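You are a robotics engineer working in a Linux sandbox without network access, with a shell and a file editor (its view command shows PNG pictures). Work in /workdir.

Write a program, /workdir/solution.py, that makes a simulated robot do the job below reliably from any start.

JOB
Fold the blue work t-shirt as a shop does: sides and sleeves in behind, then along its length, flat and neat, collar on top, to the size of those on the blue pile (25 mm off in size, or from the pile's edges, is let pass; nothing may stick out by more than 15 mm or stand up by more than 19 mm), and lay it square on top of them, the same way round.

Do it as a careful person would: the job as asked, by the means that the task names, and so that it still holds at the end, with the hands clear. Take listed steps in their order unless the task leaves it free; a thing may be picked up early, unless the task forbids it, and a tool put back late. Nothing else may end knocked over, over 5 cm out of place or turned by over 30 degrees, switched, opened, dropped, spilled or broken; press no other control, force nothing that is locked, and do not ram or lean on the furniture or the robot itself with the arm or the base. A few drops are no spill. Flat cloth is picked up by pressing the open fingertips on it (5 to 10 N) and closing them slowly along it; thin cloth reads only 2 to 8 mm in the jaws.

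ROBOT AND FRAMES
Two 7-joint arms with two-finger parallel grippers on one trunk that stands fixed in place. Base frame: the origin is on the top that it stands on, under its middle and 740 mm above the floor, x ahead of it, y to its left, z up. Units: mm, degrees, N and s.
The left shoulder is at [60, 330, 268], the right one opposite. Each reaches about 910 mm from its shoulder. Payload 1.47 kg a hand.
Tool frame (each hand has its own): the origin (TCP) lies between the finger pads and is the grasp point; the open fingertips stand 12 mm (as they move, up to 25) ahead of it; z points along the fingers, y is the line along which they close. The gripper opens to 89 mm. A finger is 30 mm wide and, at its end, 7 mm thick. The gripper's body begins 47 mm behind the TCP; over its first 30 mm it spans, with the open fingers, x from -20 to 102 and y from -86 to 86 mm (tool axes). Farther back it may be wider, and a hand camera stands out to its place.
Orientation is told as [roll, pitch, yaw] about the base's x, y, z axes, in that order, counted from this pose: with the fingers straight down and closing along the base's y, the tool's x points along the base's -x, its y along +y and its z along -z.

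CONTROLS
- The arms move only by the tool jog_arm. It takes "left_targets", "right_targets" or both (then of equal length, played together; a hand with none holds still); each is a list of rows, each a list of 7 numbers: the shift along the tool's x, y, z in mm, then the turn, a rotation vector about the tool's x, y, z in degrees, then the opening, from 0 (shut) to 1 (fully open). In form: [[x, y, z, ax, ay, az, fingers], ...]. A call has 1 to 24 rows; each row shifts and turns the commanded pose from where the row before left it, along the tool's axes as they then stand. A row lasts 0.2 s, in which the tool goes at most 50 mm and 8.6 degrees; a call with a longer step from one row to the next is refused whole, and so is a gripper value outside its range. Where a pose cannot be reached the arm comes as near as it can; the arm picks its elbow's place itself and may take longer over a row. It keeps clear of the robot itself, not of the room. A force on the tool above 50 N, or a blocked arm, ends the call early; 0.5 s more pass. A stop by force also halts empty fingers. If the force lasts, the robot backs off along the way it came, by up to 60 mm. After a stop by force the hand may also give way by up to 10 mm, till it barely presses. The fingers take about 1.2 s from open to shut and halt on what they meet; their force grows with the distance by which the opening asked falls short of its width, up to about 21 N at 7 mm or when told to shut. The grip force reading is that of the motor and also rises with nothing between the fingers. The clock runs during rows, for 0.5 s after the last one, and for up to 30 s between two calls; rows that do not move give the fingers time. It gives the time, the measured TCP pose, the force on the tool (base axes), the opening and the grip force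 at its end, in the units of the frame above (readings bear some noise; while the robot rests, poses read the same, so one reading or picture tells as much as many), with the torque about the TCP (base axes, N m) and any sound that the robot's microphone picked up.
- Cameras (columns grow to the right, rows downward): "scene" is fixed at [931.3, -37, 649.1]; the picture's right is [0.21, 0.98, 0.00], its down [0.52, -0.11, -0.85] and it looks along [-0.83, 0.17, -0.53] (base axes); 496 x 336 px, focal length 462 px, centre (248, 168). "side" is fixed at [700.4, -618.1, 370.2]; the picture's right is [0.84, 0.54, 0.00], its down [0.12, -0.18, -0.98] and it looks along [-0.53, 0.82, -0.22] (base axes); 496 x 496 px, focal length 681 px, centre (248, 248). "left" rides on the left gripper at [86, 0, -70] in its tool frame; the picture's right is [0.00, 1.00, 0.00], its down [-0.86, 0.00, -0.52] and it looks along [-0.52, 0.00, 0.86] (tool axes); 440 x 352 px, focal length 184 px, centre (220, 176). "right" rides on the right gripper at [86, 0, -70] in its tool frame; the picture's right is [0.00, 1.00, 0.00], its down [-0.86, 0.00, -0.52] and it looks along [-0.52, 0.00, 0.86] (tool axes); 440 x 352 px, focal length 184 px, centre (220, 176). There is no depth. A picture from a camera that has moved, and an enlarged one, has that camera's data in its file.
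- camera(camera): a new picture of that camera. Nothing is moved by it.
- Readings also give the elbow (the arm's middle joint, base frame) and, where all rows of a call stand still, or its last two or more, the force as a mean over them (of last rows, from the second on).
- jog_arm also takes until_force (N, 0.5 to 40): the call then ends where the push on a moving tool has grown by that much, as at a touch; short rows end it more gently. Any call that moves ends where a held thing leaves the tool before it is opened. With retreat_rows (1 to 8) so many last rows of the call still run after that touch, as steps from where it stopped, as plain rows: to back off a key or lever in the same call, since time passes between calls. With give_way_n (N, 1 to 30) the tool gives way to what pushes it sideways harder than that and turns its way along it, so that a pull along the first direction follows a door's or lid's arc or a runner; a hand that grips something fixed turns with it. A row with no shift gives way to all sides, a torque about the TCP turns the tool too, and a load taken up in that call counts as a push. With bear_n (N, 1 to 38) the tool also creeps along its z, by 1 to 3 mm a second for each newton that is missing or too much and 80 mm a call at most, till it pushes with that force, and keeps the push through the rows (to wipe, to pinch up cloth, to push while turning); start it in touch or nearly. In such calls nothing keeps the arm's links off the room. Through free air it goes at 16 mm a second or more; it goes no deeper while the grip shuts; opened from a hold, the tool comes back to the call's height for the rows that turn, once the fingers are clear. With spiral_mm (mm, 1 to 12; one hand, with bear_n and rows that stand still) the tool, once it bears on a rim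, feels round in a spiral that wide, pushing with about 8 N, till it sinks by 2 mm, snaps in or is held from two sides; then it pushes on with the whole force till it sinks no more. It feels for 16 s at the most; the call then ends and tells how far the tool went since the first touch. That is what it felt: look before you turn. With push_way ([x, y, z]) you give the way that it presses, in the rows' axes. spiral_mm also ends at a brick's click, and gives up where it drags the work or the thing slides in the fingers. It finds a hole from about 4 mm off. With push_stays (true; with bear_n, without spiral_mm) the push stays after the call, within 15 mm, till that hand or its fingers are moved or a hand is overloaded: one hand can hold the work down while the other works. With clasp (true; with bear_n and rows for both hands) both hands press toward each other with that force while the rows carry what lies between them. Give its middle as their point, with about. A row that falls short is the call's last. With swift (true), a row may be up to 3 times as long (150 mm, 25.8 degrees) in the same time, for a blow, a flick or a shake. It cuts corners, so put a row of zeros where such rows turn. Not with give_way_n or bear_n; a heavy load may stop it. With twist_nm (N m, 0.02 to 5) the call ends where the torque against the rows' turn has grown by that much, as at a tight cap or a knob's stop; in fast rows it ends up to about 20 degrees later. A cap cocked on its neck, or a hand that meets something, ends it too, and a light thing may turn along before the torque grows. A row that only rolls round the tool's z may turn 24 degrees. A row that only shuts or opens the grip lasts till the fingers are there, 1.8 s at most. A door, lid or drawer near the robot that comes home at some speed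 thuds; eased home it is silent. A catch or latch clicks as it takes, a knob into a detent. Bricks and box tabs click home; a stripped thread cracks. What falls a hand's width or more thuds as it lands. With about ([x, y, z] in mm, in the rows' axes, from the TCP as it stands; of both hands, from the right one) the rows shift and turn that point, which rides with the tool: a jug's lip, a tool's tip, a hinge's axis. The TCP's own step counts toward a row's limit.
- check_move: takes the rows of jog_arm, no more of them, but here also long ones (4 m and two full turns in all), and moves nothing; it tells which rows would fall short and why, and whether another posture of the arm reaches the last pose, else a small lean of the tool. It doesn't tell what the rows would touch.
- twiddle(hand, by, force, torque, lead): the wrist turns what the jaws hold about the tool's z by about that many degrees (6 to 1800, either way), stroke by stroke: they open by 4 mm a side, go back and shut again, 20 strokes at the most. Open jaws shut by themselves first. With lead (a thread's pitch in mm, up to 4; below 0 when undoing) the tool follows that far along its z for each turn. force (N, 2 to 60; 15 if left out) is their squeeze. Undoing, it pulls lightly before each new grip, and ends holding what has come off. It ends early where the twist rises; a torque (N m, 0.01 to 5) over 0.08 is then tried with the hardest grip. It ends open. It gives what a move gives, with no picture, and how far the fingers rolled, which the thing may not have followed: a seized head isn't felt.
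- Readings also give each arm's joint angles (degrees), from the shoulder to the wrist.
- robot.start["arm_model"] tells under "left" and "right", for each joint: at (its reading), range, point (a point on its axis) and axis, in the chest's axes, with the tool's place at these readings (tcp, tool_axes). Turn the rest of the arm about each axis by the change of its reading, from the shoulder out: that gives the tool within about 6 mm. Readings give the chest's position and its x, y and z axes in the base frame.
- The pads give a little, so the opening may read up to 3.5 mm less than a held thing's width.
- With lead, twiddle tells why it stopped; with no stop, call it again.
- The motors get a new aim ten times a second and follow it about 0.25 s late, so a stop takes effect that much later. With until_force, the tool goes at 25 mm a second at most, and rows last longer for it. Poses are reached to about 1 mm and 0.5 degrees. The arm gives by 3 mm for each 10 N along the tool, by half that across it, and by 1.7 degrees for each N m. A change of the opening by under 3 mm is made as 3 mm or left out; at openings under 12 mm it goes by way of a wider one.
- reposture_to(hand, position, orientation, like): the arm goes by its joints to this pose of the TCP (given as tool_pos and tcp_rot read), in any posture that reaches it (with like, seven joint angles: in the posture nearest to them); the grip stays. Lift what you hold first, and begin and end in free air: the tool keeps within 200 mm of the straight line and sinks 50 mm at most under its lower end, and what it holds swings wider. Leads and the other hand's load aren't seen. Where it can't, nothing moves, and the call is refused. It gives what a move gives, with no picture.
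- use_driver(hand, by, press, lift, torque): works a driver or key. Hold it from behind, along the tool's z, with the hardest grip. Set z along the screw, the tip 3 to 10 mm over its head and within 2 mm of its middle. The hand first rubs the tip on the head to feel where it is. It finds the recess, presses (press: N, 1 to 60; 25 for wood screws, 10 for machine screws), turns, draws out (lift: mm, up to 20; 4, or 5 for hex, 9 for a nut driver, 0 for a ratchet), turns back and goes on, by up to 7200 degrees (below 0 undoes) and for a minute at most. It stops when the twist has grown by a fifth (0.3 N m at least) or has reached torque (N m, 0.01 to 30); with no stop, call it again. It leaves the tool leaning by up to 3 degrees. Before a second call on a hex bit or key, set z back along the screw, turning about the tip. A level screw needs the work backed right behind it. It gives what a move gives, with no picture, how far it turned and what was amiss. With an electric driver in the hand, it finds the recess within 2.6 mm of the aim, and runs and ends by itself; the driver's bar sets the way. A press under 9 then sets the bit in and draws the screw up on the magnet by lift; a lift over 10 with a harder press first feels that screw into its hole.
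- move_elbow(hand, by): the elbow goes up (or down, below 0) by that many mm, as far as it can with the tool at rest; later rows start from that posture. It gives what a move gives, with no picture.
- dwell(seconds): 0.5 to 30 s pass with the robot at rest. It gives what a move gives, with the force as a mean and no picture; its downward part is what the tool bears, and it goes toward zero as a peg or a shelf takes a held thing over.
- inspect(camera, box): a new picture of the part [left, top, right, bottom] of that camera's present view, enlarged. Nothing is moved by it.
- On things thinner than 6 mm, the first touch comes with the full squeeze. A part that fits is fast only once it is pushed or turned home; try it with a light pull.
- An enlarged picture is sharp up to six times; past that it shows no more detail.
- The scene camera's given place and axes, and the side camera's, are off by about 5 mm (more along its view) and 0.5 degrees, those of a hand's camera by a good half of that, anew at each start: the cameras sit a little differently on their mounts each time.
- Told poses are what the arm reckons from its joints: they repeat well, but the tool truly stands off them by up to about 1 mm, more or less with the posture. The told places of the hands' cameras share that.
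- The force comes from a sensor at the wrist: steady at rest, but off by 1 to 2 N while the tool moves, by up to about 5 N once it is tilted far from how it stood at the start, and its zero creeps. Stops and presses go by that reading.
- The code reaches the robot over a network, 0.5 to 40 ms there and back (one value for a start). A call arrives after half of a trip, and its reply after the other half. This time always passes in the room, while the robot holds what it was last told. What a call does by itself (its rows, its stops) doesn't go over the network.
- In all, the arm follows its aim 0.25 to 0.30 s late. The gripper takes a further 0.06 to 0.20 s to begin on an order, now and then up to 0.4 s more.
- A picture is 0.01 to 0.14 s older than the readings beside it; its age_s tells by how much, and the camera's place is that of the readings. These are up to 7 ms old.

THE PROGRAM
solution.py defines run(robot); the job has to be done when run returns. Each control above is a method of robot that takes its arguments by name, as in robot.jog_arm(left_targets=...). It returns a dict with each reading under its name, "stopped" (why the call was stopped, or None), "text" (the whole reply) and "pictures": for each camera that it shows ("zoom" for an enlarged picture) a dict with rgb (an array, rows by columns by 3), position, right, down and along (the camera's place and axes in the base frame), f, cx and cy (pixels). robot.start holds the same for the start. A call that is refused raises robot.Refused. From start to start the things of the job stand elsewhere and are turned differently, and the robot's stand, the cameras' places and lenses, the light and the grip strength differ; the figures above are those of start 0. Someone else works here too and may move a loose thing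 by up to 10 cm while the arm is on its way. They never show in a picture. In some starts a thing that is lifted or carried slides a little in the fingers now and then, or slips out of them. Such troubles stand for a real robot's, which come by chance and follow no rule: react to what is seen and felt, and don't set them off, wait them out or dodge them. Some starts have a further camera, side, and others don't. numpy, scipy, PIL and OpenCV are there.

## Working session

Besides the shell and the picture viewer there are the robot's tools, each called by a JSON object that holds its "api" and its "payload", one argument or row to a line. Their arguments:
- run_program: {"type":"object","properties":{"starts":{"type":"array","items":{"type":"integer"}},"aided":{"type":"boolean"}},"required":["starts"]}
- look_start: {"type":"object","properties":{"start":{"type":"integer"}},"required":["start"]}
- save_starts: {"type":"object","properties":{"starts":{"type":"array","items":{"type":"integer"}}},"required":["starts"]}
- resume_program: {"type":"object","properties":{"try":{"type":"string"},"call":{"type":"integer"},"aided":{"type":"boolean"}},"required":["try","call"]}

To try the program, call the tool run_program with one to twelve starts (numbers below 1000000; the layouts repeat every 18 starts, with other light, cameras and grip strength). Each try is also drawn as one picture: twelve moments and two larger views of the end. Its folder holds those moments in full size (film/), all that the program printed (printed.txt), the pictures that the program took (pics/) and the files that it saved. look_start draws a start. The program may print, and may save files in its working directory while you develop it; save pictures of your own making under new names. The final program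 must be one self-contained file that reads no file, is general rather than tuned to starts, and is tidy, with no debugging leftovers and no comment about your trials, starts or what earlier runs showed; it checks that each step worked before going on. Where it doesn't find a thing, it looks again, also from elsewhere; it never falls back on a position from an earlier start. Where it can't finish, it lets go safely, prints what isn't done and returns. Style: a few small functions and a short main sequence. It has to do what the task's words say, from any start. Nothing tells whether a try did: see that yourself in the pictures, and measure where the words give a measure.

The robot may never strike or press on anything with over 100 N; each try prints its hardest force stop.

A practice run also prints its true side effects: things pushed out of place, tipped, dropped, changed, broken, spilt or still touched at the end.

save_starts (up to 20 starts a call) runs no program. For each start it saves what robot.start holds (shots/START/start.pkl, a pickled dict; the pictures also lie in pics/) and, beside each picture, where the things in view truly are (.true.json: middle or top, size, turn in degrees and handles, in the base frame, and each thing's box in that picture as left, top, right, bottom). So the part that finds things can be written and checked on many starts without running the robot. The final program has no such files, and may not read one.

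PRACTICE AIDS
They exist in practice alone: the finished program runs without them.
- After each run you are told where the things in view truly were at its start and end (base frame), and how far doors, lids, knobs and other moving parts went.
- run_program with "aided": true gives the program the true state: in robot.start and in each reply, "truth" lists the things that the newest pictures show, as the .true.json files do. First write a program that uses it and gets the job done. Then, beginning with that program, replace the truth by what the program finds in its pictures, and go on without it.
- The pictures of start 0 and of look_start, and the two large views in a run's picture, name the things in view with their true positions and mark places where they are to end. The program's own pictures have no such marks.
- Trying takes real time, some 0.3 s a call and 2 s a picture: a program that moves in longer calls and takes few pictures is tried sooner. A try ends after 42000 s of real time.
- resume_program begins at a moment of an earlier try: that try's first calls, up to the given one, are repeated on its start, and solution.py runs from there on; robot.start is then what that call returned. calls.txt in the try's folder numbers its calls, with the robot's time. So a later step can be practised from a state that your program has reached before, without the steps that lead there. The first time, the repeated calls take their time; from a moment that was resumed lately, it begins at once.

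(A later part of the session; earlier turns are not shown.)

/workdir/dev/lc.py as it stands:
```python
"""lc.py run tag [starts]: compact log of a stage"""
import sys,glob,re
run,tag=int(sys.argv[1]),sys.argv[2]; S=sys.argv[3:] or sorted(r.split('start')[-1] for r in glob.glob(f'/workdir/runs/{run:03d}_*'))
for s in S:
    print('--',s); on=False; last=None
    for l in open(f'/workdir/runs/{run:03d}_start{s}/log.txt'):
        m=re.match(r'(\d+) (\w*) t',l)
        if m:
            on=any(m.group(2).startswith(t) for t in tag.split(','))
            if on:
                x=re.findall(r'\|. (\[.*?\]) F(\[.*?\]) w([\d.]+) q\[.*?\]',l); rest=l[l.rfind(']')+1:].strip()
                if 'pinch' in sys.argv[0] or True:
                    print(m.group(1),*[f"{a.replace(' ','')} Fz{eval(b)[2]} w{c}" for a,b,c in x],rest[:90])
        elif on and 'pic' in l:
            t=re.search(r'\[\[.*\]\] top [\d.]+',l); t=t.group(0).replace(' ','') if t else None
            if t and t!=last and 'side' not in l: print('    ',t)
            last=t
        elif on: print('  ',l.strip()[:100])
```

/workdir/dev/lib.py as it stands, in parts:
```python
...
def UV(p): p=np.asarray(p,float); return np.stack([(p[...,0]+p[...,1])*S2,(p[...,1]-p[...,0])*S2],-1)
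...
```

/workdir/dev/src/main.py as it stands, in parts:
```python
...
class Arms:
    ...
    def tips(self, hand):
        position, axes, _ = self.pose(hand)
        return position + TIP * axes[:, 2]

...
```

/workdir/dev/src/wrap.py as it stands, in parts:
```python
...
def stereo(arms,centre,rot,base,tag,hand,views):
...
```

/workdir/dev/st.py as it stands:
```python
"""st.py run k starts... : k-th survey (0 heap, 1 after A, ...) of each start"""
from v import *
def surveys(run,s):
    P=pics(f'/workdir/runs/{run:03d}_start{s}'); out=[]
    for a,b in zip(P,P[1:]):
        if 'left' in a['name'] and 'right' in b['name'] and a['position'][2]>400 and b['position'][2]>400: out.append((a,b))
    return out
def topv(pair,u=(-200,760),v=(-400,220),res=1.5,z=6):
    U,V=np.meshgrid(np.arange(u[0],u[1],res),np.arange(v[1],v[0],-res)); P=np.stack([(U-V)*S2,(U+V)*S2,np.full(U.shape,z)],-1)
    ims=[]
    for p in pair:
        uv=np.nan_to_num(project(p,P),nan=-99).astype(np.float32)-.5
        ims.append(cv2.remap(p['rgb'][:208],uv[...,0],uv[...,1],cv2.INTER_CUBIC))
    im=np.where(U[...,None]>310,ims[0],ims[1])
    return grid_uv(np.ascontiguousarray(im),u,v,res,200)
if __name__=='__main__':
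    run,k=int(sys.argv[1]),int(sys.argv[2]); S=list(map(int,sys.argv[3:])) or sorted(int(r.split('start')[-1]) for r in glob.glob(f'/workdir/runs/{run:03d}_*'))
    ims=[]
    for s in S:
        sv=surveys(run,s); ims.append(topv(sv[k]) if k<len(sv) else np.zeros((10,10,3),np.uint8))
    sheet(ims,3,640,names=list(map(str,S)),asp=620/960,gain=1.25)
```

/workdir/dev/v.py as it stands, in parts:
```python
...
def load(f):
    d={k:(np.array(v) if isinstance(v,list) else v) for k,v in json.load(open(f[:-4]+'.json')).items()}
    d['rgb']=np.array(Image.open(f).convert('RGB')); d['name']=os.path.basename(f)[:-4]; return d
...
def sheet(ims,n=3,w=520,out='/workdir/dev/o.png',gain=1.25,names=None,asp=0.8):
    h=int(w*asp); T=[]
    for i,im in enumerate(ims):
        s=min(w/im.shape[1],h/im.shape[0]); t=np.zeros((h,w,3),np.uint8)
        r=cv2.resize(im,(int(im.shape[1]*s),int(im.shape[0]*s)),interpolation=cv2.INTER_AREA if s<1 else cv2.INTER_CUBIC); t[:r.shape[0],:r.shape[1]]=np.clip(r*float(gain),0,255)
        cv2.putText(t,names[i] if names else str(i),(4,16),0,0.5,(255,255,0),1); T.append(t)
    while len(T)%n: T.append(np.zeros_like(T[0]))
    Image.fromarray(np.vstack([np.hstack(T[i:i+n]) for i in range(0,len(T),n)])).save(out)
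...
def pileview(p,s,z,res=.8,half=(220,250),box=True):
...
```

```bash
cd /workdir/dev; cat > ends.py <<'E'
# start: top slab (x, y, turn), work middle, hem corners, sleeve corners, neck
END={
246:((641,459,32),(648,452),[(563,530),(632,577),(550,517),(605,546),(568,615)]),
247:((598,528,46),(617,518),[(465,564),(549,615),(512,561),(616,612),(497,635)]),
248:((614,479,49),(624,467),[(514,519),(630,604),(539,507),(551,546),(497,591)]),
249:((586,506,48),(586,496),[(471,516),(524,608),(480,536),(521,578),(464,629)]),
250:((542,458,58),(554,454),[(442,488),(464,550),(447,441),(456,517),(432,553)]),
251:((570,517,50),(584,513),[(439,526),(536,645),(474,532),(525,586),(450,640)]),
252:((557,461,57),(575,450),[(476,475),(505,560),(478,473),(481,470),(422,553)]),
253:((598,478,58),(605,465),[(443,451),(520,569),(510,471),(512,535),(476,578)]),
254:((626,471,50),(631,461),[(487,465),(583,582),(518,490),(567,550),(498,581)]),
255:((630,482,48),(634,477),[(497,520),(579,602),(519,483),(551,518),(522,601)]),
256:((579,441,55),(592,437),[(434,458),(505,559),(498,436),(523,526),(461,548)]),
257:((586,508,33),(587,496),[(474,573),(560,624),(505,567),(551,602),(486,644)]),
}
E
cat > fs.py <<'E'
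"""fs.py run: outline of the finished stack from the program's own last picture, in the true pile's frame"""
from v import *
from ends import END
from scipy import ndimage
ims=[];names=[]
for r in sorted(glob.glob(f'/workdir/runs/{int(sys.argv[1]):03d}_*'),key=lambda r:int(r.split('start')[-1])):
    s=int(r.split('start')[-1]); p=load(sorted(glob.glob(r+'/pics/*left.png'))[-1])
    (x,y,t),mid,K=END[s]; c=UV(np.array([x,y],float))[:2]; pile=(*c,t-45); a=np.radians(t-45)
    loc=lambda q:(lambda d:(round(d@(np.cos(a),np.sin(a))),round(d@(-np.sin(a),np.cos(a)))))(UV(np.array(q,float))[:2]-c)
    col=pileview(dict(p,rgb=p['rgb'].astype(np.float32)),pile,50,1.,(220,240),False)
    X,Y=np.meshgrid(np.arange(-220,220,1.),np.arange(240,-240,-1.))
    blue=(col[...,2]-col[...,0])>.16*(col[...,2]+col[...,0]+40)
    lab,_=ndimage.label(ndimage.binary_opening(blue,iterations=3)); m=ndimage.binary_fill_holes(lab==1+np.argmax(np.bincount(lab.ravel())[1:]))
    x,y=X[m],Y[m]
    o=f"{s} W{x.max()-x.min():.0f} [{x.min():.0f},{x.max():.0f}] L{y.max()-y.min():.0f} [{y.min():.0f},{y.max():.0f}] |"
    for yy in (-155,-90,-20,50,110):
        k=np.abs(y-yy)<3; o+=f" {x[k].min():.0f}/{x[k].max():.0f}"
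    print(o,'| mid',loc(mid),*[loc(k) for k in K])
    im=np.clip(col*1.3,0,255).astype(np.uint8); cv2.rectangle(im,(220-143,240-186),(220+143,240+186),(255,255,255),1); ims.append(im); names.append(str(s))
sheet(ims,4,440,names=names,asp=480/440,gain=1)
E
python3 fs.py 28
```

```text
246 W296 [-145,151] L371 [-181,190] | -133/125 -134/131 -134/138 -136/142 -144/146 | mid (2, -10) (-29, 102) (55, 105) (-46, 97) (16, 93) (21, 171)
247 W295 [-136,159] L372 [-200,172] | -130/133 -134/138 -129/144 -131/153 -133/159 | mid (6, -21) (-66, 121) (29, 96) (-36, 85) (73, 45) (7, 147)
248 W294 [-146,148] L370 [-189,181] | -130/131 -135/136 -140/136 -144/144 -145/145 | mid (-2, -15) (-35, 102) (105, 70) (-28, 75) (9, 92) (8, 162)
249 W287 [-156,131] L370 [-176,194] | -130/123 -137/126 -141/124 -153/126 -155/131 | mid (-7, -7) (-70, 92) (34, 114) (-49, 99) (10, 96) (10, 173)
250 W288 [-143,145] L357 [-181,176] | -123/126 -126/131 -130/136 -138/141 -143/145 | mid (3, -12) (-28, 101) (37, 115) (-65, 72) (4, 104) (22, 144)
251 W296 [-143,153] L374 [-184,190] | -129/140 -135/142 -131/146 -139/150 -137/153 | mid (6, -13) (-77, 106) (76, 108) (-50, 83) (24, 79) (17, 171)
252 W290 [-146,144] L378 [-193,185] | -132/133 -135/136 -142/141 -145/141 -146/136 | mid (1, -21) (-32, 76) (55, 98) (-33, 73) (-34, 69) (4, 163)
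253 W297 [-160,137] L365 [-186,179] | -130/126 -137/126 -147/127 -155/130 -159/136 | mid (-7, -13) (-105, 117) (36, 114) (-53, 71) (3, 103) (20, 156)
254 W294 [-152,142] L376 [-185,191] | -132/125 -136/126 -143/130 -149/137 -152/141 | mid (-4, -10) (-94, 103) (57, 104) (-55, 95) (23, 96) (2, 169)
255 W284 [-146,138] L361 [-176,185] | -133/124 -135/124 -143/128 -145/135 -144/138 | mid (-1, -6) (-61, 124) (55, 118) (-74, 83) (-26, 83) (16, 160)
256 W297 [-140,157] L358 [-182,176] | -125/134 -126/138 -132/146 -139/154 -138/156 | mid (4, -13) (-69, 129) (54, 128) (-51, 63) (38, 95) (20, 158)
257 W285 [-154,131] L373 [-183,190] | -132/123 -135/123 -140/129 -151/131 -153/130 | mid (-6, -11) (-59, 116) (41, 111) (-36, 94) (22, 98) (-10, 169)
```

View /workdir/dev/o.png

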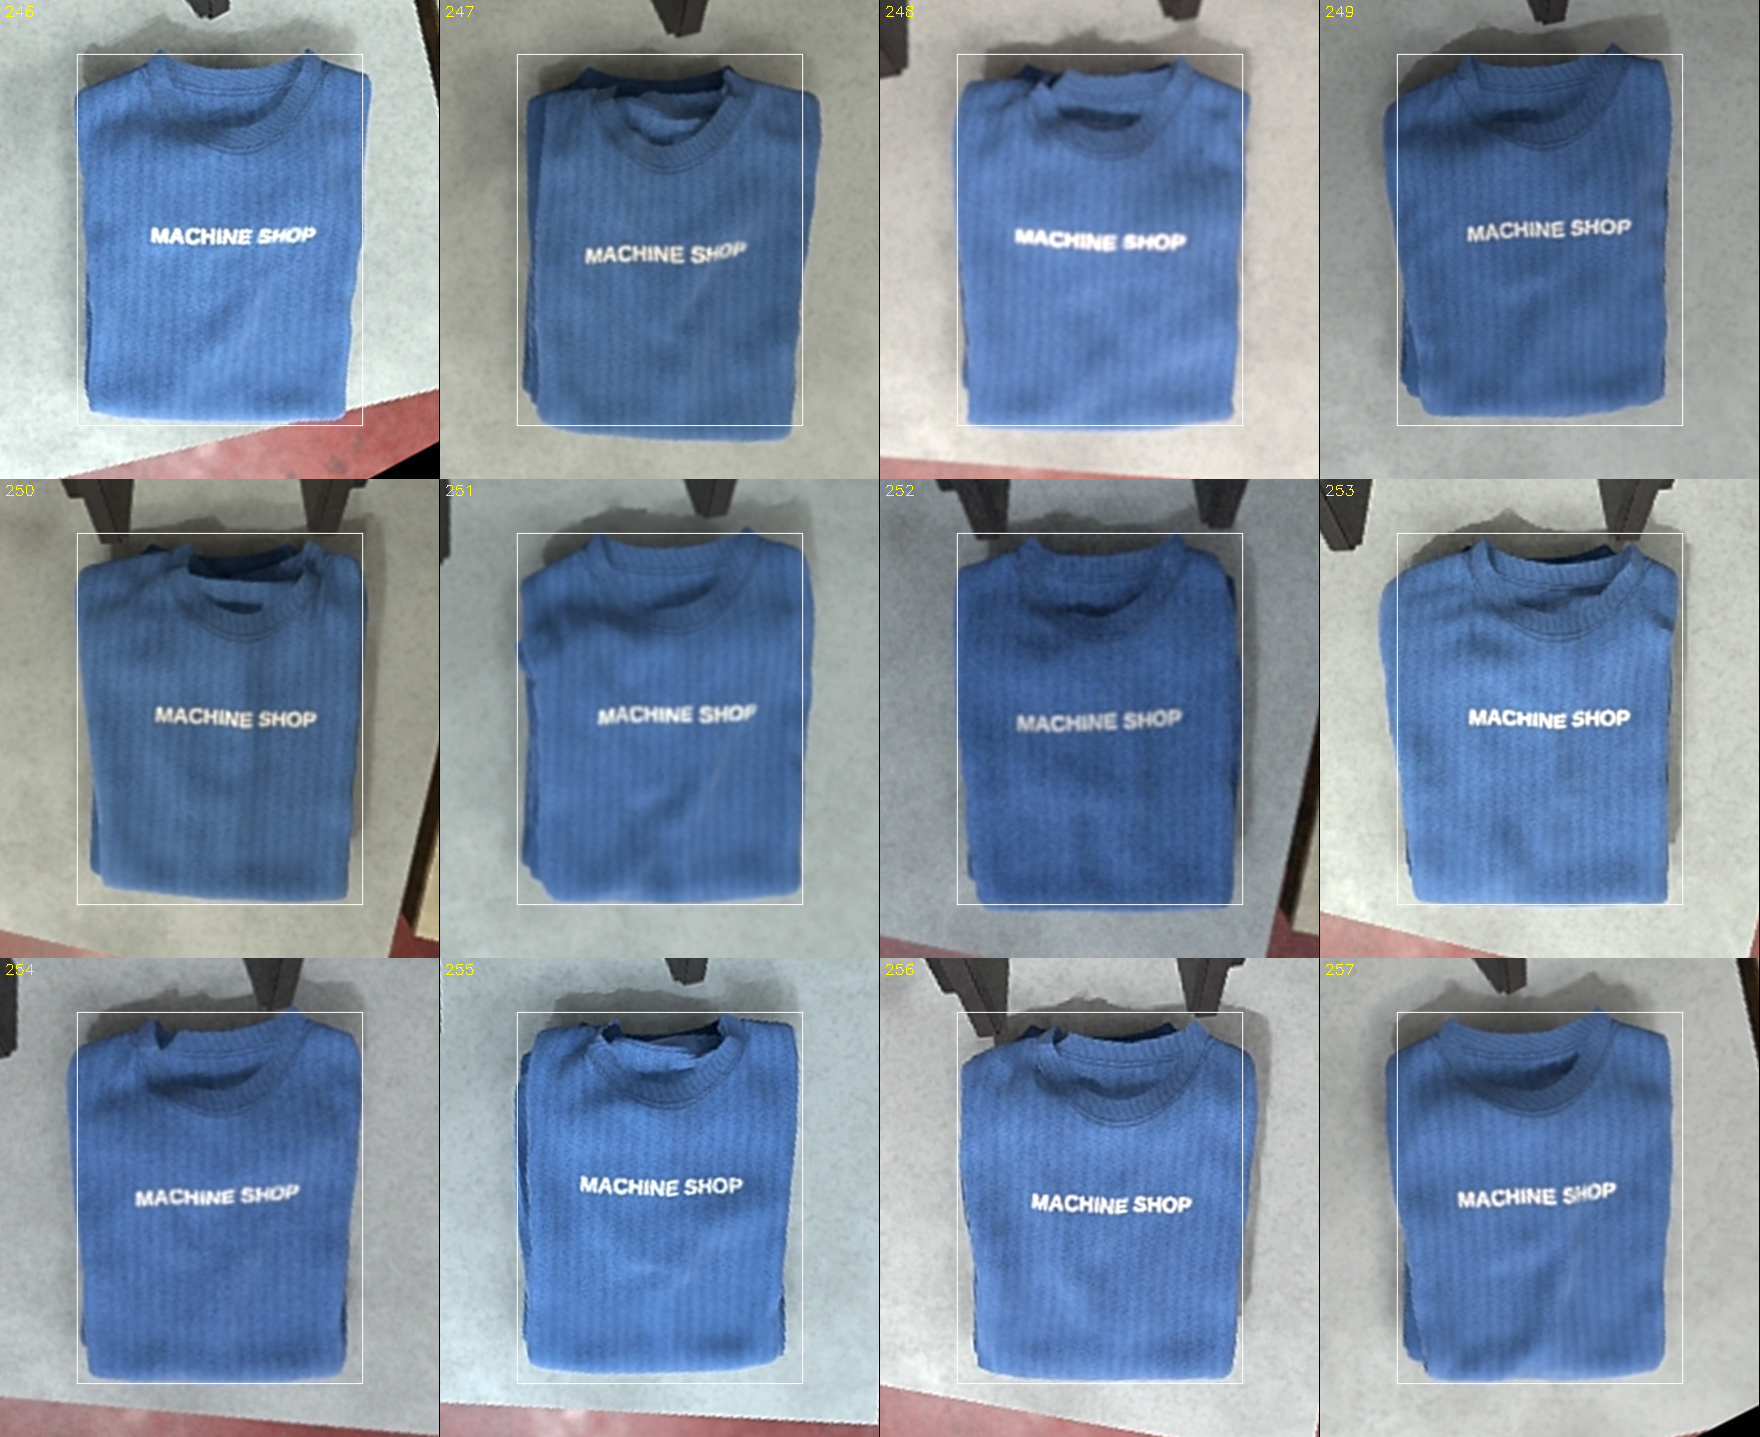

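View /workdir/runs/028_start253/film.png

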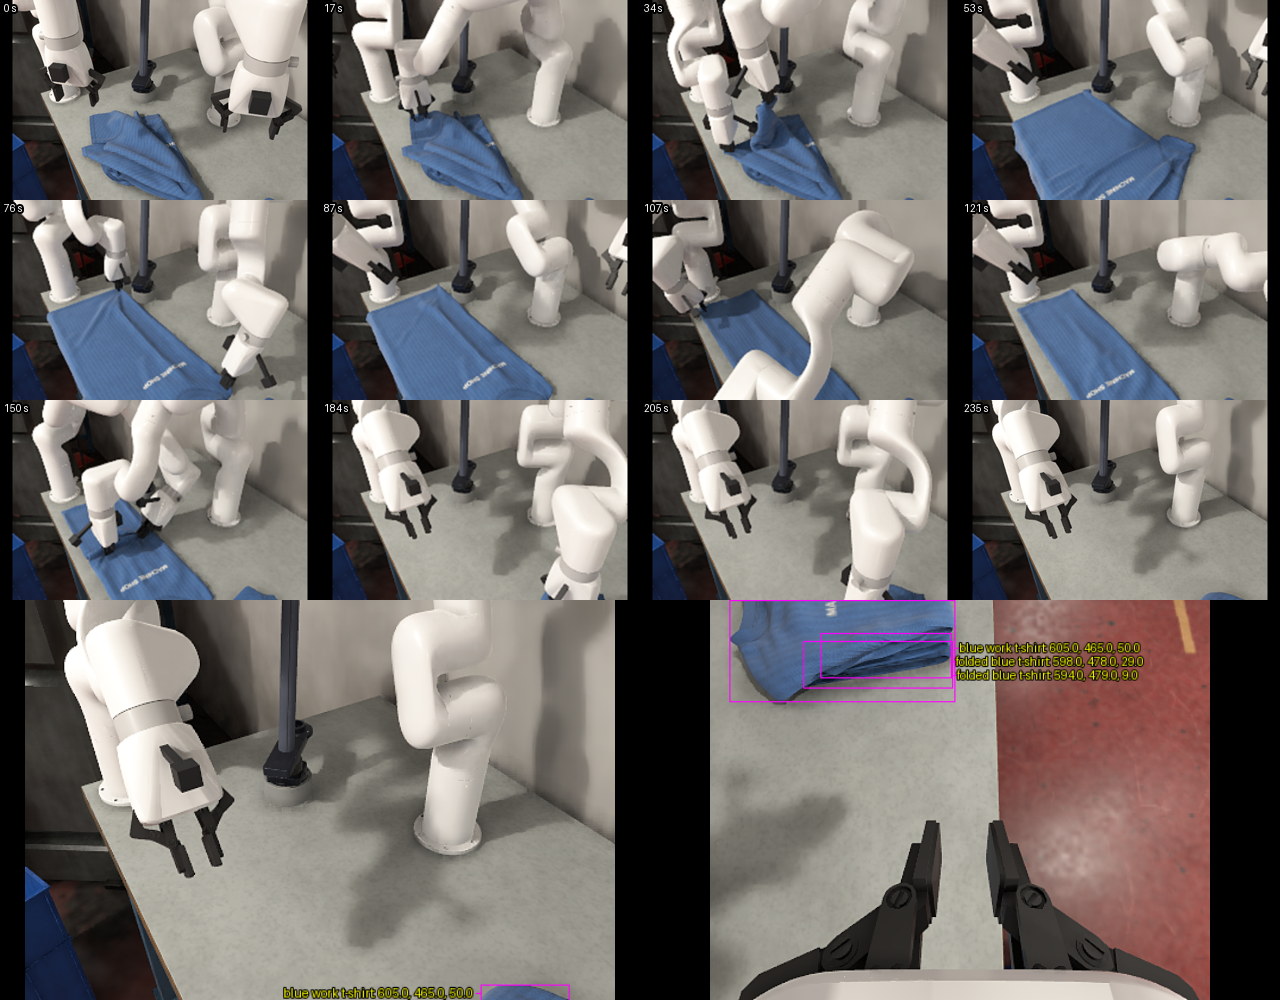

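```bash
cd /workdir/dev; python3 - <<'E'
from st import *
ims=[];names=[]
for run,s in ((27,245),(27,238),(28,253)):
    sv=surveys(run,s)
    sv=sv[-4:-1] if s!=253 else sv[-4:-1]
    for p in sv: ims.append(topv(p)); names.append(str(s))
sheet(ims,3,640,names=names,asp=620/960,gain=1.25)
E
python3 lc.py 27 fold,lay,find_shirt 245 | cut -c1-170
```

```text
-- 245
3 [554,104,314] Fz0.3 w88.8 [254,-298,264] Fz0.0 w88.8 
     [[134,-281,2],[292,-186,6],[235,-245,1],[14,-156,3],[163,0,6]]top65.0
5 [554,104,314] Fz0.1 w88.8 [204,-320,314] Fz-0.7 w88.8 
14 [554,103,315] Fz0.1 w62.0 [204,-320,314] Fz-0.6 w88.8 
16 [554,103,315] Fz0.1 w62.0 [204,-320,314] Fz-0.7 w88.8 
34 [554,104,314] Fz0.0 w27.2 [-62,-77,107] Fz0.1 w26.4 
     [[-42,-31,14],[-17,-392,-117],[467,-398,-199],[415,118,3],[588,-216,2]]top38.0
36 [554,104,314] Fz0.2 w27.2 [204,-320,314] Fz-0.6 w26.4 
   SHIRT [ 419. -208.] 10.7 W [182. 246. 240. 241. 320. 230.] F [ -66.  -92. -108. -138. -157. -157.] u
38 [554,104,314] Fz0.2 w27.2 [-25,-159,120] Fz0.4 w26.4 
39 [536,-84,120] Fz0.0 w27.2 [-25,-159,120] Fz0.3 w26.4 
42 [536,-84,4] Fz0.3 w40.4 [-26,-159,6] Fz-0.1 w40.4 
43 [538,-86,2] Fz8.4 w4.0 [-25,-158,3] Fz7.8 w4.0 
44 [593,-330,299] Fz-1.0 w4.0 [0,-333,227] Fz-0.8 w4.0 
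   TENSION fold_wall_side 0.64 span 597
45 [601,-332,305] Fz-1.0 w4.0 [-7,-333,230] Fz-0.8 w4.0 
   TENSION fold_wall_side 0.92 span 613
46 [604,-332,306] Fz-1.2 w4.0 [-11,-334,231] Fz-0.8 w4.0 
47 [503,-24,7] Fz1.3 w4.0 [-94,-70,7] Fz1.1 w4.0 
48 [503,-24,6] Fz2.5 w26.8 [-94,-70,7] Fz0.0 w26.8 
49 [503,-12,98] Fz-0.2 w26.8 [-91,-71,102] Fz0.1 w26.8 
52 [554,104,314] Fz0.4 w26.8 [-92,-70,102] Fz-0.1 w26.8 
     [[-74,-115,2],[-113,-380,-6],[420,-395,-127],[458,-204,2],[547,-146,2]]top26.0
54 [554,104,314] Fz0.2 w26.8 [205,-320,314] Fz-0.5 w26.8 
   SHIRT [ 376. -141.] 5.7 W [124. 120. 117. 118. 128. 121.] F [-170. -184. -197. -208. -218. -215.] um
56 [554,104,314] Fz0.1 w26.8 [-75,-309,119] Fz-0.1 w26.8 
57 [524,-251,120] Fz0.1 w26.8 [-74,-309,120] Fz0.0 w26.8 
60 [524,-252,5] Fz0.3 w40.0 [-75,-308,10] Fz-0.3 w40.0 
61 [525,-254,2] Fz9.0 w3.6 [-76,-309,7] Fz8.6 w3.2 
62 [525,-254,2] Fz8.8 w3.6 [-76,-309,8] Fz0.7 w22.4 
63 [525,-254,2] Fz9.0 w3.6 [-77,-309,6] Fz0.1 w49.2 
64 [526,-254,2] Fz8.9 w3.6 [-76,-309,7] Fz9.2 w4.0 
65 [527,-20,277] Fz-0.4 w3.2 [-89,-140,222] Fz-0.4 w4.0 
   TENSION fold_front_side 2.02 span 630
   TENSION fold_front_side 2.02 span 630
66 [535,-301,7] Fz1.9 w3.2 [-72,-338,8] Fz3.3 w4.0 
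67 [535,-301,8] Fz3.1 w26.0 [-72,-338,7] Fz0.9 w26.8 
68 [538,-312,99] Fz0.3 w26.4 [-68,-350,99] Fz-0.5 w27.2 
71 [554,104,314] Fz0.5 w26.4 [-68,-350,99] Fz-0.5 w27.2 
     [[-59,-163,2],[-103,-287,2],[418,-121,8],[454,-276,1],[563,-212,2]]top27.0
73 [554,104,314] Fz0.3 w26.4 [205,-319,314] Fz-1.0 w27.2 
   SHIRT [ 391. -206.] 4.8 W [129. 138. 135. 138. 133. 129.] F [-112. -108. -108. -105. -108. -116.] um
82 [553,104,314] Fz0.1 w62.4 [204,-319,314] Fz-0.9 w27.2 
     [[-59,-163,2],[-103,-287,2],[418,-121,8],[454,-276,1],[562,-211,2]]top27.0
84 [554,104,315] Fz0.2 w62.4 [204,-319,314] Fz-0.8 w27.2 
   SHIRT [ 391. -206.] 4.8 W [128. 140. 135. 138. 135. 130.] F [-112. -107. -108. -105. -108. -118.] um
86 [540,-200,200] Fz0.2 w62.4 [204,-319,314] Fz-0.7 w27.2 
87 [540,-200,200] Fz0.2 w62.4 [210,-152,70] Fz0.2 w27.2 
88 [220,-263,70] Fz0.1 w62.4 [210,-152,70] Fz0.3 w27.2 
91 [220,-263,5] Fz0.2 w62.4 [211,-151,17] Fz0.7 w62.0 
92 [221,-266,5] Fz8.8 w7.2 [212,-158,14] Fz15.3 w7.6 
   DRAPE span 115 [(66, -6), (58, -3), (48, -17), (48, -26), (48, -21), (48, -16)]
93 [510,-151,396] Fz-0.4 w6.8 [400,-133,403] Fz0.3 w6.8 
94 [751,65,394] Fz-0.6 w6.4 [636,49,404] Fz-0.8 w6.8 
95 [794,-233,55] Fz2.1 w6.8 [684,-253,67] Fz1.2 w6.8 
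96 [796,-233,55] Fz0.1 w26.8 [684,-253,66] Fz0.4 w26.8 
97 [760,-274,145] Fz0.3 w26.8 [649,-293,156] Fz0.5 w26.8 
98 [761,-274,144] Fz0.0 w26.8 [350,-301,220] Fz0.4 w26.8 
```

View /workdir/dev/o.png

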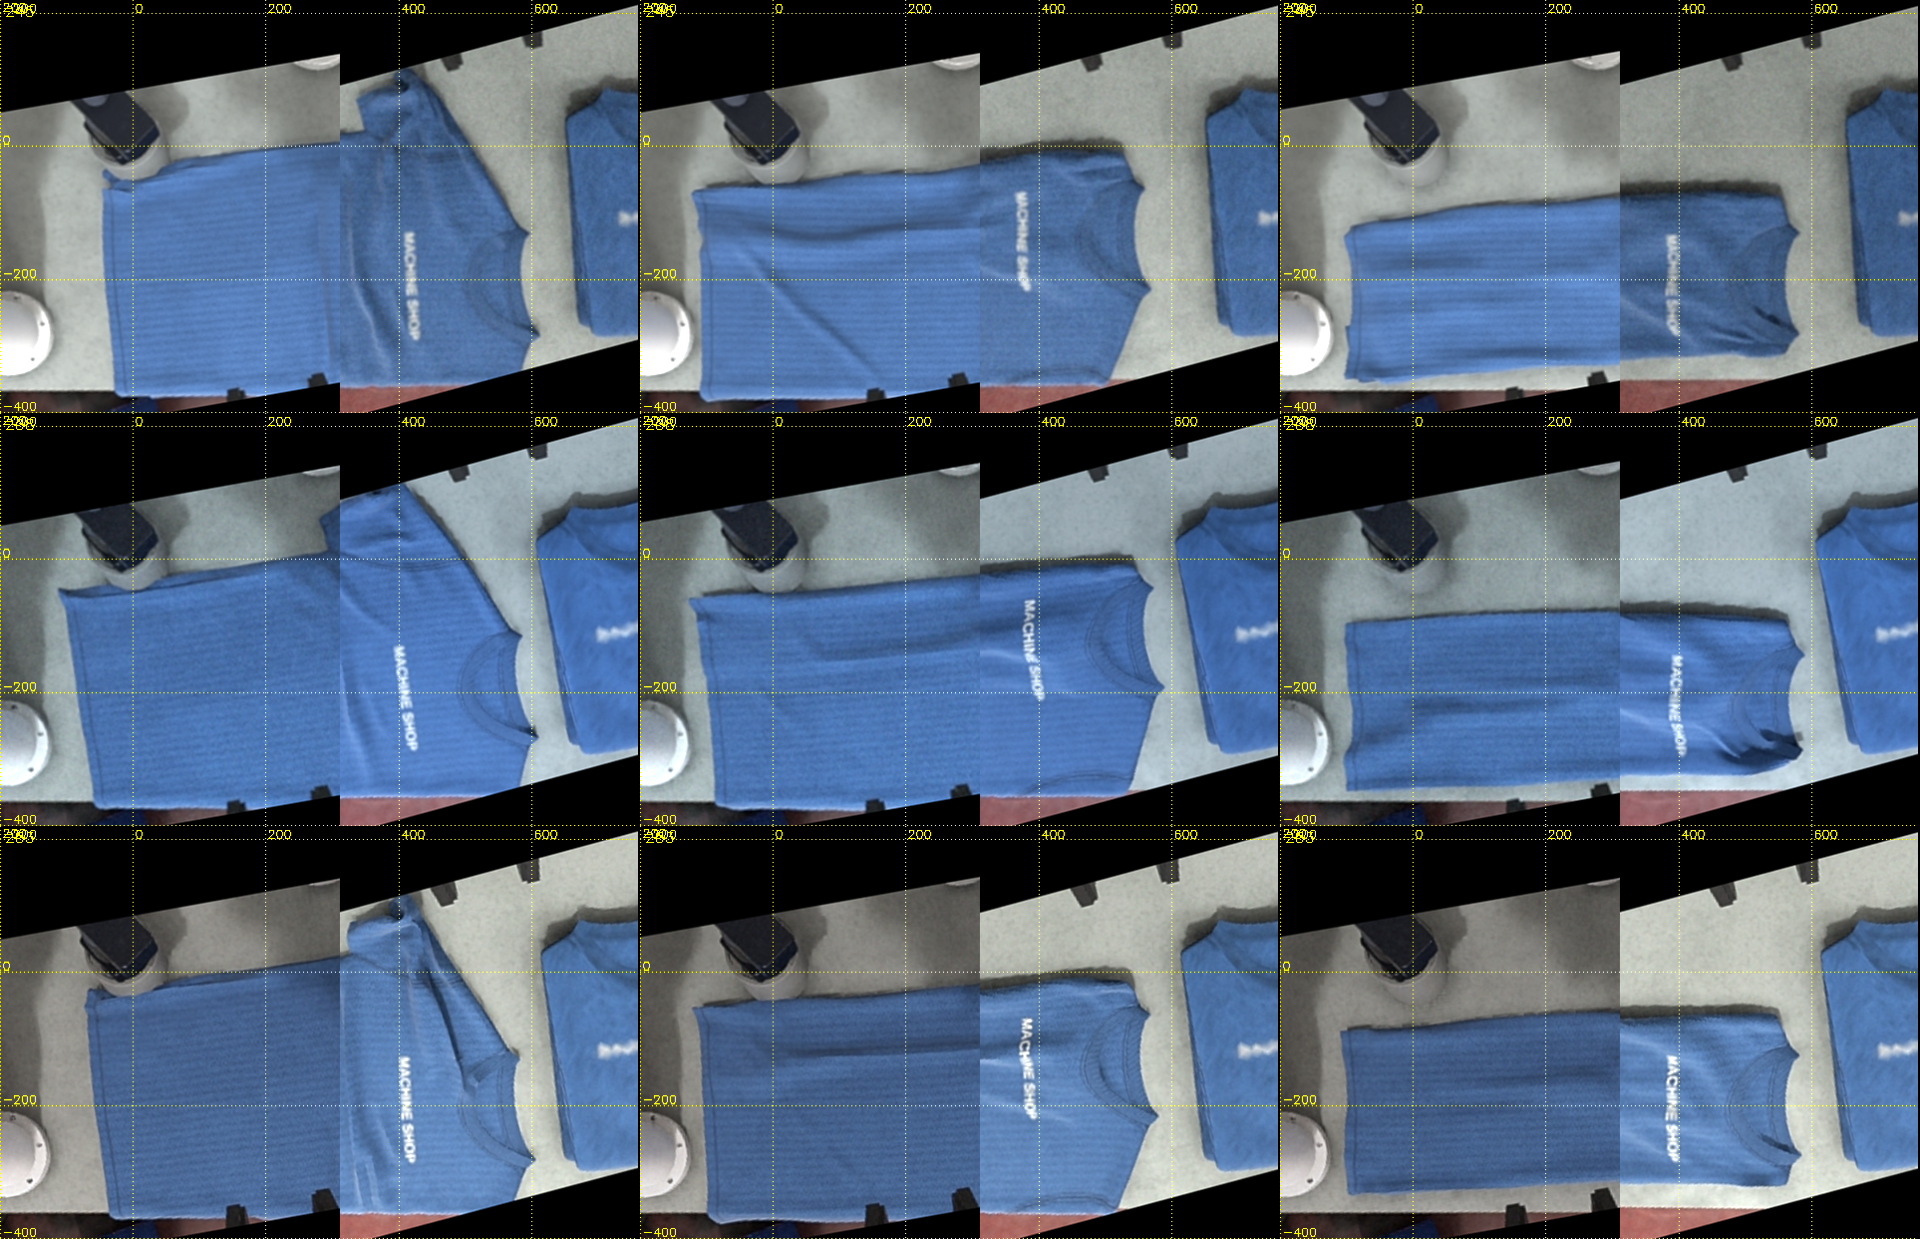

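```bash
cd /workdir/dev; cat > hc2.py <<'E'
import sys,glob,re,numpy as np,pickle
from v import *
R=[]
for run in map(int,sys.argv[1].split(',')):
  for r in sorted(glob.glob(f'/workdir/runs/{run:03d}_*'),key=lambda r:int(r.split('start')[-1])):
    K=None;st={};tips={}
    for l in open(r+'/log.txt'):
        m=re.search(r'(\[\[.*\]\]) top',l)
        if m: K=np.array(eval(m[1]))
        m=re.match(r'SHIRT \[(.*?)\] (\S+) W \[(.*?)\] F \[(.*?)\].* (\w+)$',l)
        if m: st[m[5]]=(K,np.array(m[1].split(),float),float(m[2]),np.array(m[3].split(),float),np.array(m[4].split(),float))
        m=re.search(r' (spread|fold_\w+_side) .*\|l (\[.*?\]) F(\[.*?\]) w([\d.]+) .*\|r (\[.*?\]) F(\[.*?\]) w([\d.]+) ',l)
        if m and float(m[7])<12: tips.setdefault(m[1],[]).append((np.array(eval(m[5])),np.array(eval(m[2])),float(m[7])))
    if 'lay_on_pile' not in st: continue
    def loc(k,i):
        K,o,w,W,F=st[k]; d=K[i,:2]-o; a=np.radians(w); return np.array([d@(np.cos(a),np.sin(a)),d@(-np.sin(a),np.cos(a))])
    A=st['fold_wall_side']; B=st['fold_front_side']; C=st['lay_on_pile']
    S=pickle.load(open(r+'/stereo.pkl','rb'))[-1]; a=np.radians(S['rot']); E=[(lambda d:np.array([d@(np.cos(a),np.sin(a)),d@(-np.sin(a),np.cos(a))]))(UV(k[:2])-S['centre']) for k in S['work']['own_corners']]
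    R.append((A[0][0,0],f"{r.split('start')[-1]} A corner {A[0][0]} way {A[2]:.0f} gripA {tips['spread'][0][0][:2]} gripB {tips['fold_wall_side'][0][0][:2]} w{tips['fold_wall_side'][0][2]} | B corner-grip {B[0][0][:2]-tips['fold_wall_side'][-1][0][:2]} flapB {B[3][0]-loc('fold_front_side',0)[1]:.0f} | flapC wall {C[3][0]-loc('lay_on_pile',0)[1]:.0f} front {loc('lay_on_pile',1)[1]-C[4][0]:.0f} | end {E[0].round()} {E[1].round()}"))
for _,l in sorted(R): print(l)
E
python3 hc2.py 25,26,27
```

```text
220 A corner [-115  -45    5] way 11 gripA [ 134 -240] gripB [ -63 -183] w3.9 | B corner-grip [ -17 -110] flapB 124 | flapC wall 115 front 39 | end [-38. 118.] [94. 95.]
238 A corner [-110  -43    6] way 10 gripA [ 131 -242] gripB [ -68 -161] w4.0 | B corner-grip [-14 -86] flapB 101 | flapC wall 97 front 29 | end [-38. 112.] [ 83. 125.]
229 A corner [-96 -41   8] way 10 gripA [ 186 -229] gripB [ -58 -154] w4.4 | B corner-grip [-18 -84] flapB 98 | flapC wall 91 front 73 | end [-91. 129.] [27. 96.]
235 A corner [-92 -40   2] way 12 gripA [ 171 -301] gripB [ -52 -165] w3.5 | B corner-grip [ -8 -92] flapB 98 | flapC wall 92 front 71 | end [-70. 111.] [ 50. 103.]
221 A corner [-91 -29   2] way 10 gripA [ 135 -238] gripB [ -49 -184] w4.0 | B corner-grip [   0 -137] flapB 143 | flapC wall 137 front 61 | end [-36. 122.] [ 82. 115.]
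232 A corner [-89 -40   6] way 11 gripA [  90 -295] gripB [ -50 -155] w3.2 | B corner-grip [-17 -84] flapB 99 | flapC wall 103 front 90 | end [-51.  92.] [42. 93.]
241 A corner [-89 -52   4] way 11 gripA [ 145 -279] gripB [ -53 -162] w3.6 | B corner-grip [  -3 -110] flapB 122 | flapC wall 109 front 98 | end [-59.  89.] [ 61. 119.]
217 A corner [-87 -36   2] way 9 gripA [ 170 -305] gripB [ -46 -180] w3.6 | B corner-grip [  -6 -131] flapB 140 | flapC wall 126 front 43 | end [-60. 120.] [102. 126.]
225 A corner [-87 -39   2] way 9 gripA [ 174 -325] gripB [ -50 -163] w3.0 | B corner-grip [-10 -94] flapB 106 | flapC wall 93 front 86 | end [-37.  99.] [44. 96.]
233 A corner [-86 -40   7] way 12 gripA [ 168 -235] gripB [ -45 -159] w4.2 | B corner-grip [   9 -103] flapB 109 | flapC wall 108 front 79 | end [-66.  96.] [ 62. 103.]
236 A corner [-86 -35   4] way 6 gripA [ 171 -275] gripB [ -53 -149] w3.6 | B corner-grip [ -10 -100] flapB 107 | flapC wall 103 front 91 | end [-50. 106.] [37. 95.]
243 A corner [-86 -49  12] way 8 gripA [ 173 -320] gripB [ -50 -147] w4.8 | B corner-grip [ -18 -100] flapB 108 | flapC wall 116 front 94 | end [-49. 109.] [ 71. 105.]
218 A corner [-85 -38   3] way 9 gripA [ 172 -274] gripB [ -45 -180] w4.4 | B corner-grip [  -2 -117] flapB 123 | flapC wall 120 front 50 | end [-9. 90.] [150. 101.]
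234 A corner [-82 -34   2] way 7 gripA [  51 -302] gripB [ -52 -148] w3.6 | B corner-grip [ -12 -100] flapB 107 | flapC wall 102 front 85 | end [-61. 113.] [ 65. 111.]
244 A corner [-82 -38   2] way 8 gripA [ 148 -213] gripB [ -48 -151] w3.2 | B corner-grip [-14 -89] flapB 112 | flapC wall 107 front 102 | end [-38. 114.] [20. 89.]
210 A corner [-81 -34   2] way 8 gripA [ 163 -226] gripB [ -49 -174] w3.6 | B corner-grip [  -1 -122] flapB 135 | flapC wall 135 front 57 | end [-60.  94.] [126.  62.]
224 A corner [-81 -52   7] way 9 gripA [ 157 -282] gripB [ -48 -157] w4.0 | B corner-grip [ -11 -112] flapB 119 | flapC wall 124 front 86 | end [-30. 113.] [ 37. 108.]
231 A corner [-81 -39   2] way 9 gripA [ 168 -280] gripB [ -49 -157] w3.6 | B corner-grip [-14 -88] flapB 104 | flapC wall 117 front 107 | end [-38.  88.] [15. 66.]
239 A corner [-81 -52   9] way 10 gripA [ 133 -235] gripB [ -53 -161] w3.9 | B corner-grip [ 11 -60] flapB 79 | flapC wall 74 front 101 | end [-64. 111.] [56. 88.]
242 A corner [-80 -33   2] way 11 gripA [ 160 -281] gripB [ -51 -159] w2.9 | B corner-grip [ -6 -97] flapB 114 | flapC wall 110 front 89 | end [-60. 105.] [ 61. 107.]
240 A corner [-79 -48   9] way 8 gripA [ 170 -248] gripB [ -46 -156] w5.2 | B corner-grip [ -5 -86] flapB 103 | flapC wall 99 front 81 | end [-76. 109.] [40. 98.]
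237 A corner [-77 -33   5] way 8 gripA [ 159 -221] gripB [ -46 -151] w3.1 | B corner-grip [-13 -88] flapB 108 | flapC wall 105 front 97 | end [-65. 131.] [ 81. 119.]
215 A corner [-75 -42   6] way 9 gripA [ 162 -236] gripB [ -42 -183] w4.2 | B corner-grip [  -3 -123] flapB 132 | flapC wall 129 front 24 | end [-65.  99.] [ 61. 106.]
226 A corner [-75 -42   2] way 7 gripA [ 152 -220] gripB [ -44 -152] w4.5 | B corner-grip [ -12 -111] flapB 114 | flapC wall 119 front 84 | end [-62. 103.] [ 61. 116.]
223 A corner [-72 -41   9] way 9 gripA [ 145 -275] gripB [ -45 -150] w3.7 | B corner-grip [-10 -70] flapB 80 | flapC wall 70 front 59 | end [-51. 117.] [ 63. 110.]
212 A corner [-70 -43   2] way 9 gripA [ 171 -289] gripB [ -42 -181] w2.9 | B corner-grip [   4 -125] flapB 139 | flapC wall 137 front 56 | end [-37. 128.] [94. 95.]
211 A corner [-69 -47   5] way 14 gripA [ 181 -231] gripB [ -40 -210] w3.5 | B corner-grip [  16 -141] flapB 157 | flapC wall 148 front 4 | end [ -5. 114.] [154.  83.]
213 A corner [-66 -33   9] way 9 gripA [ 169 -280] gripB [ -41 -178] w3.2 | B corner-grip [ -11 -119] flapB 132 | flapC wall 127 front 54 | end [ -8. 114.] [113.  97.]
228 A corner [-64 -28   2] way 8 gripA [ 162 -221] gripB [ -45 -135] w3.6 | B corner-grip [ -7 -37] flapB 48 | flapC wall 54 front 98 | end [-78. 123.] [ 47. 109.]
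219 A corner [-62 -29   3] way 9 gripA [ 160 -220] gripB [ -37 -180] w3.6 | B corner-grip [  -9 -106] flapB 128 | flapC wall 123 front 59 | end [-67.  96.] [ 93. 109.]
227 A corner [-60 -39   2] way 10 gripA [ 167 -268] gripB [ -36 -153] w4.4 | B corner-grip [ -7 -66] flapB 74 | flapC wall 79 front 71 | end [-46.  89.] [ 65. 117.]
230 A corner [-58 -30  15] way 8 gripA [ 172 -281] gripB [ -33 -152] w4.0 | B corner-grip [  -8 -113] flapB 127 | flapC wall 133 front 82 | end [-48. 111.] [ 48. 104.]
214 A corner [-56 -35   7] way 13 gripA [  89 -292] gripB [ -33 -204] w3.6 | B corner-grip [  21 -115] flapB 127 | flapC wall 150 front 25 | end [-38.  84.] [125. 106.]
222 A corner [-50 -37   2] way 10 gripA [ 174 -248] gripB [ -30 -158] w2.3 | B corner-grip [ -7 -99] flapB 104 | flapC wall 99 front 85 | end [-59. 118.] [ 43. 115.]
245 A corner [-42 -31  14] way 11 gripA [ 168 -271] gripB [ -25 -158] w4.0 | B corner-grip [ 20 -45] flapB 53 | flapC wall 47 front 73 | end [-84. 114.] [ 73. 116.]
216 A corner [-37 -35   6] way 10 gripA [  53 -299] gripB [ -22 -174] w4.1 | B corner-grip [  16 -130] flapB 134 | flapC wall 134 front 50 | end [-61. 112.] [132. 104.]
```

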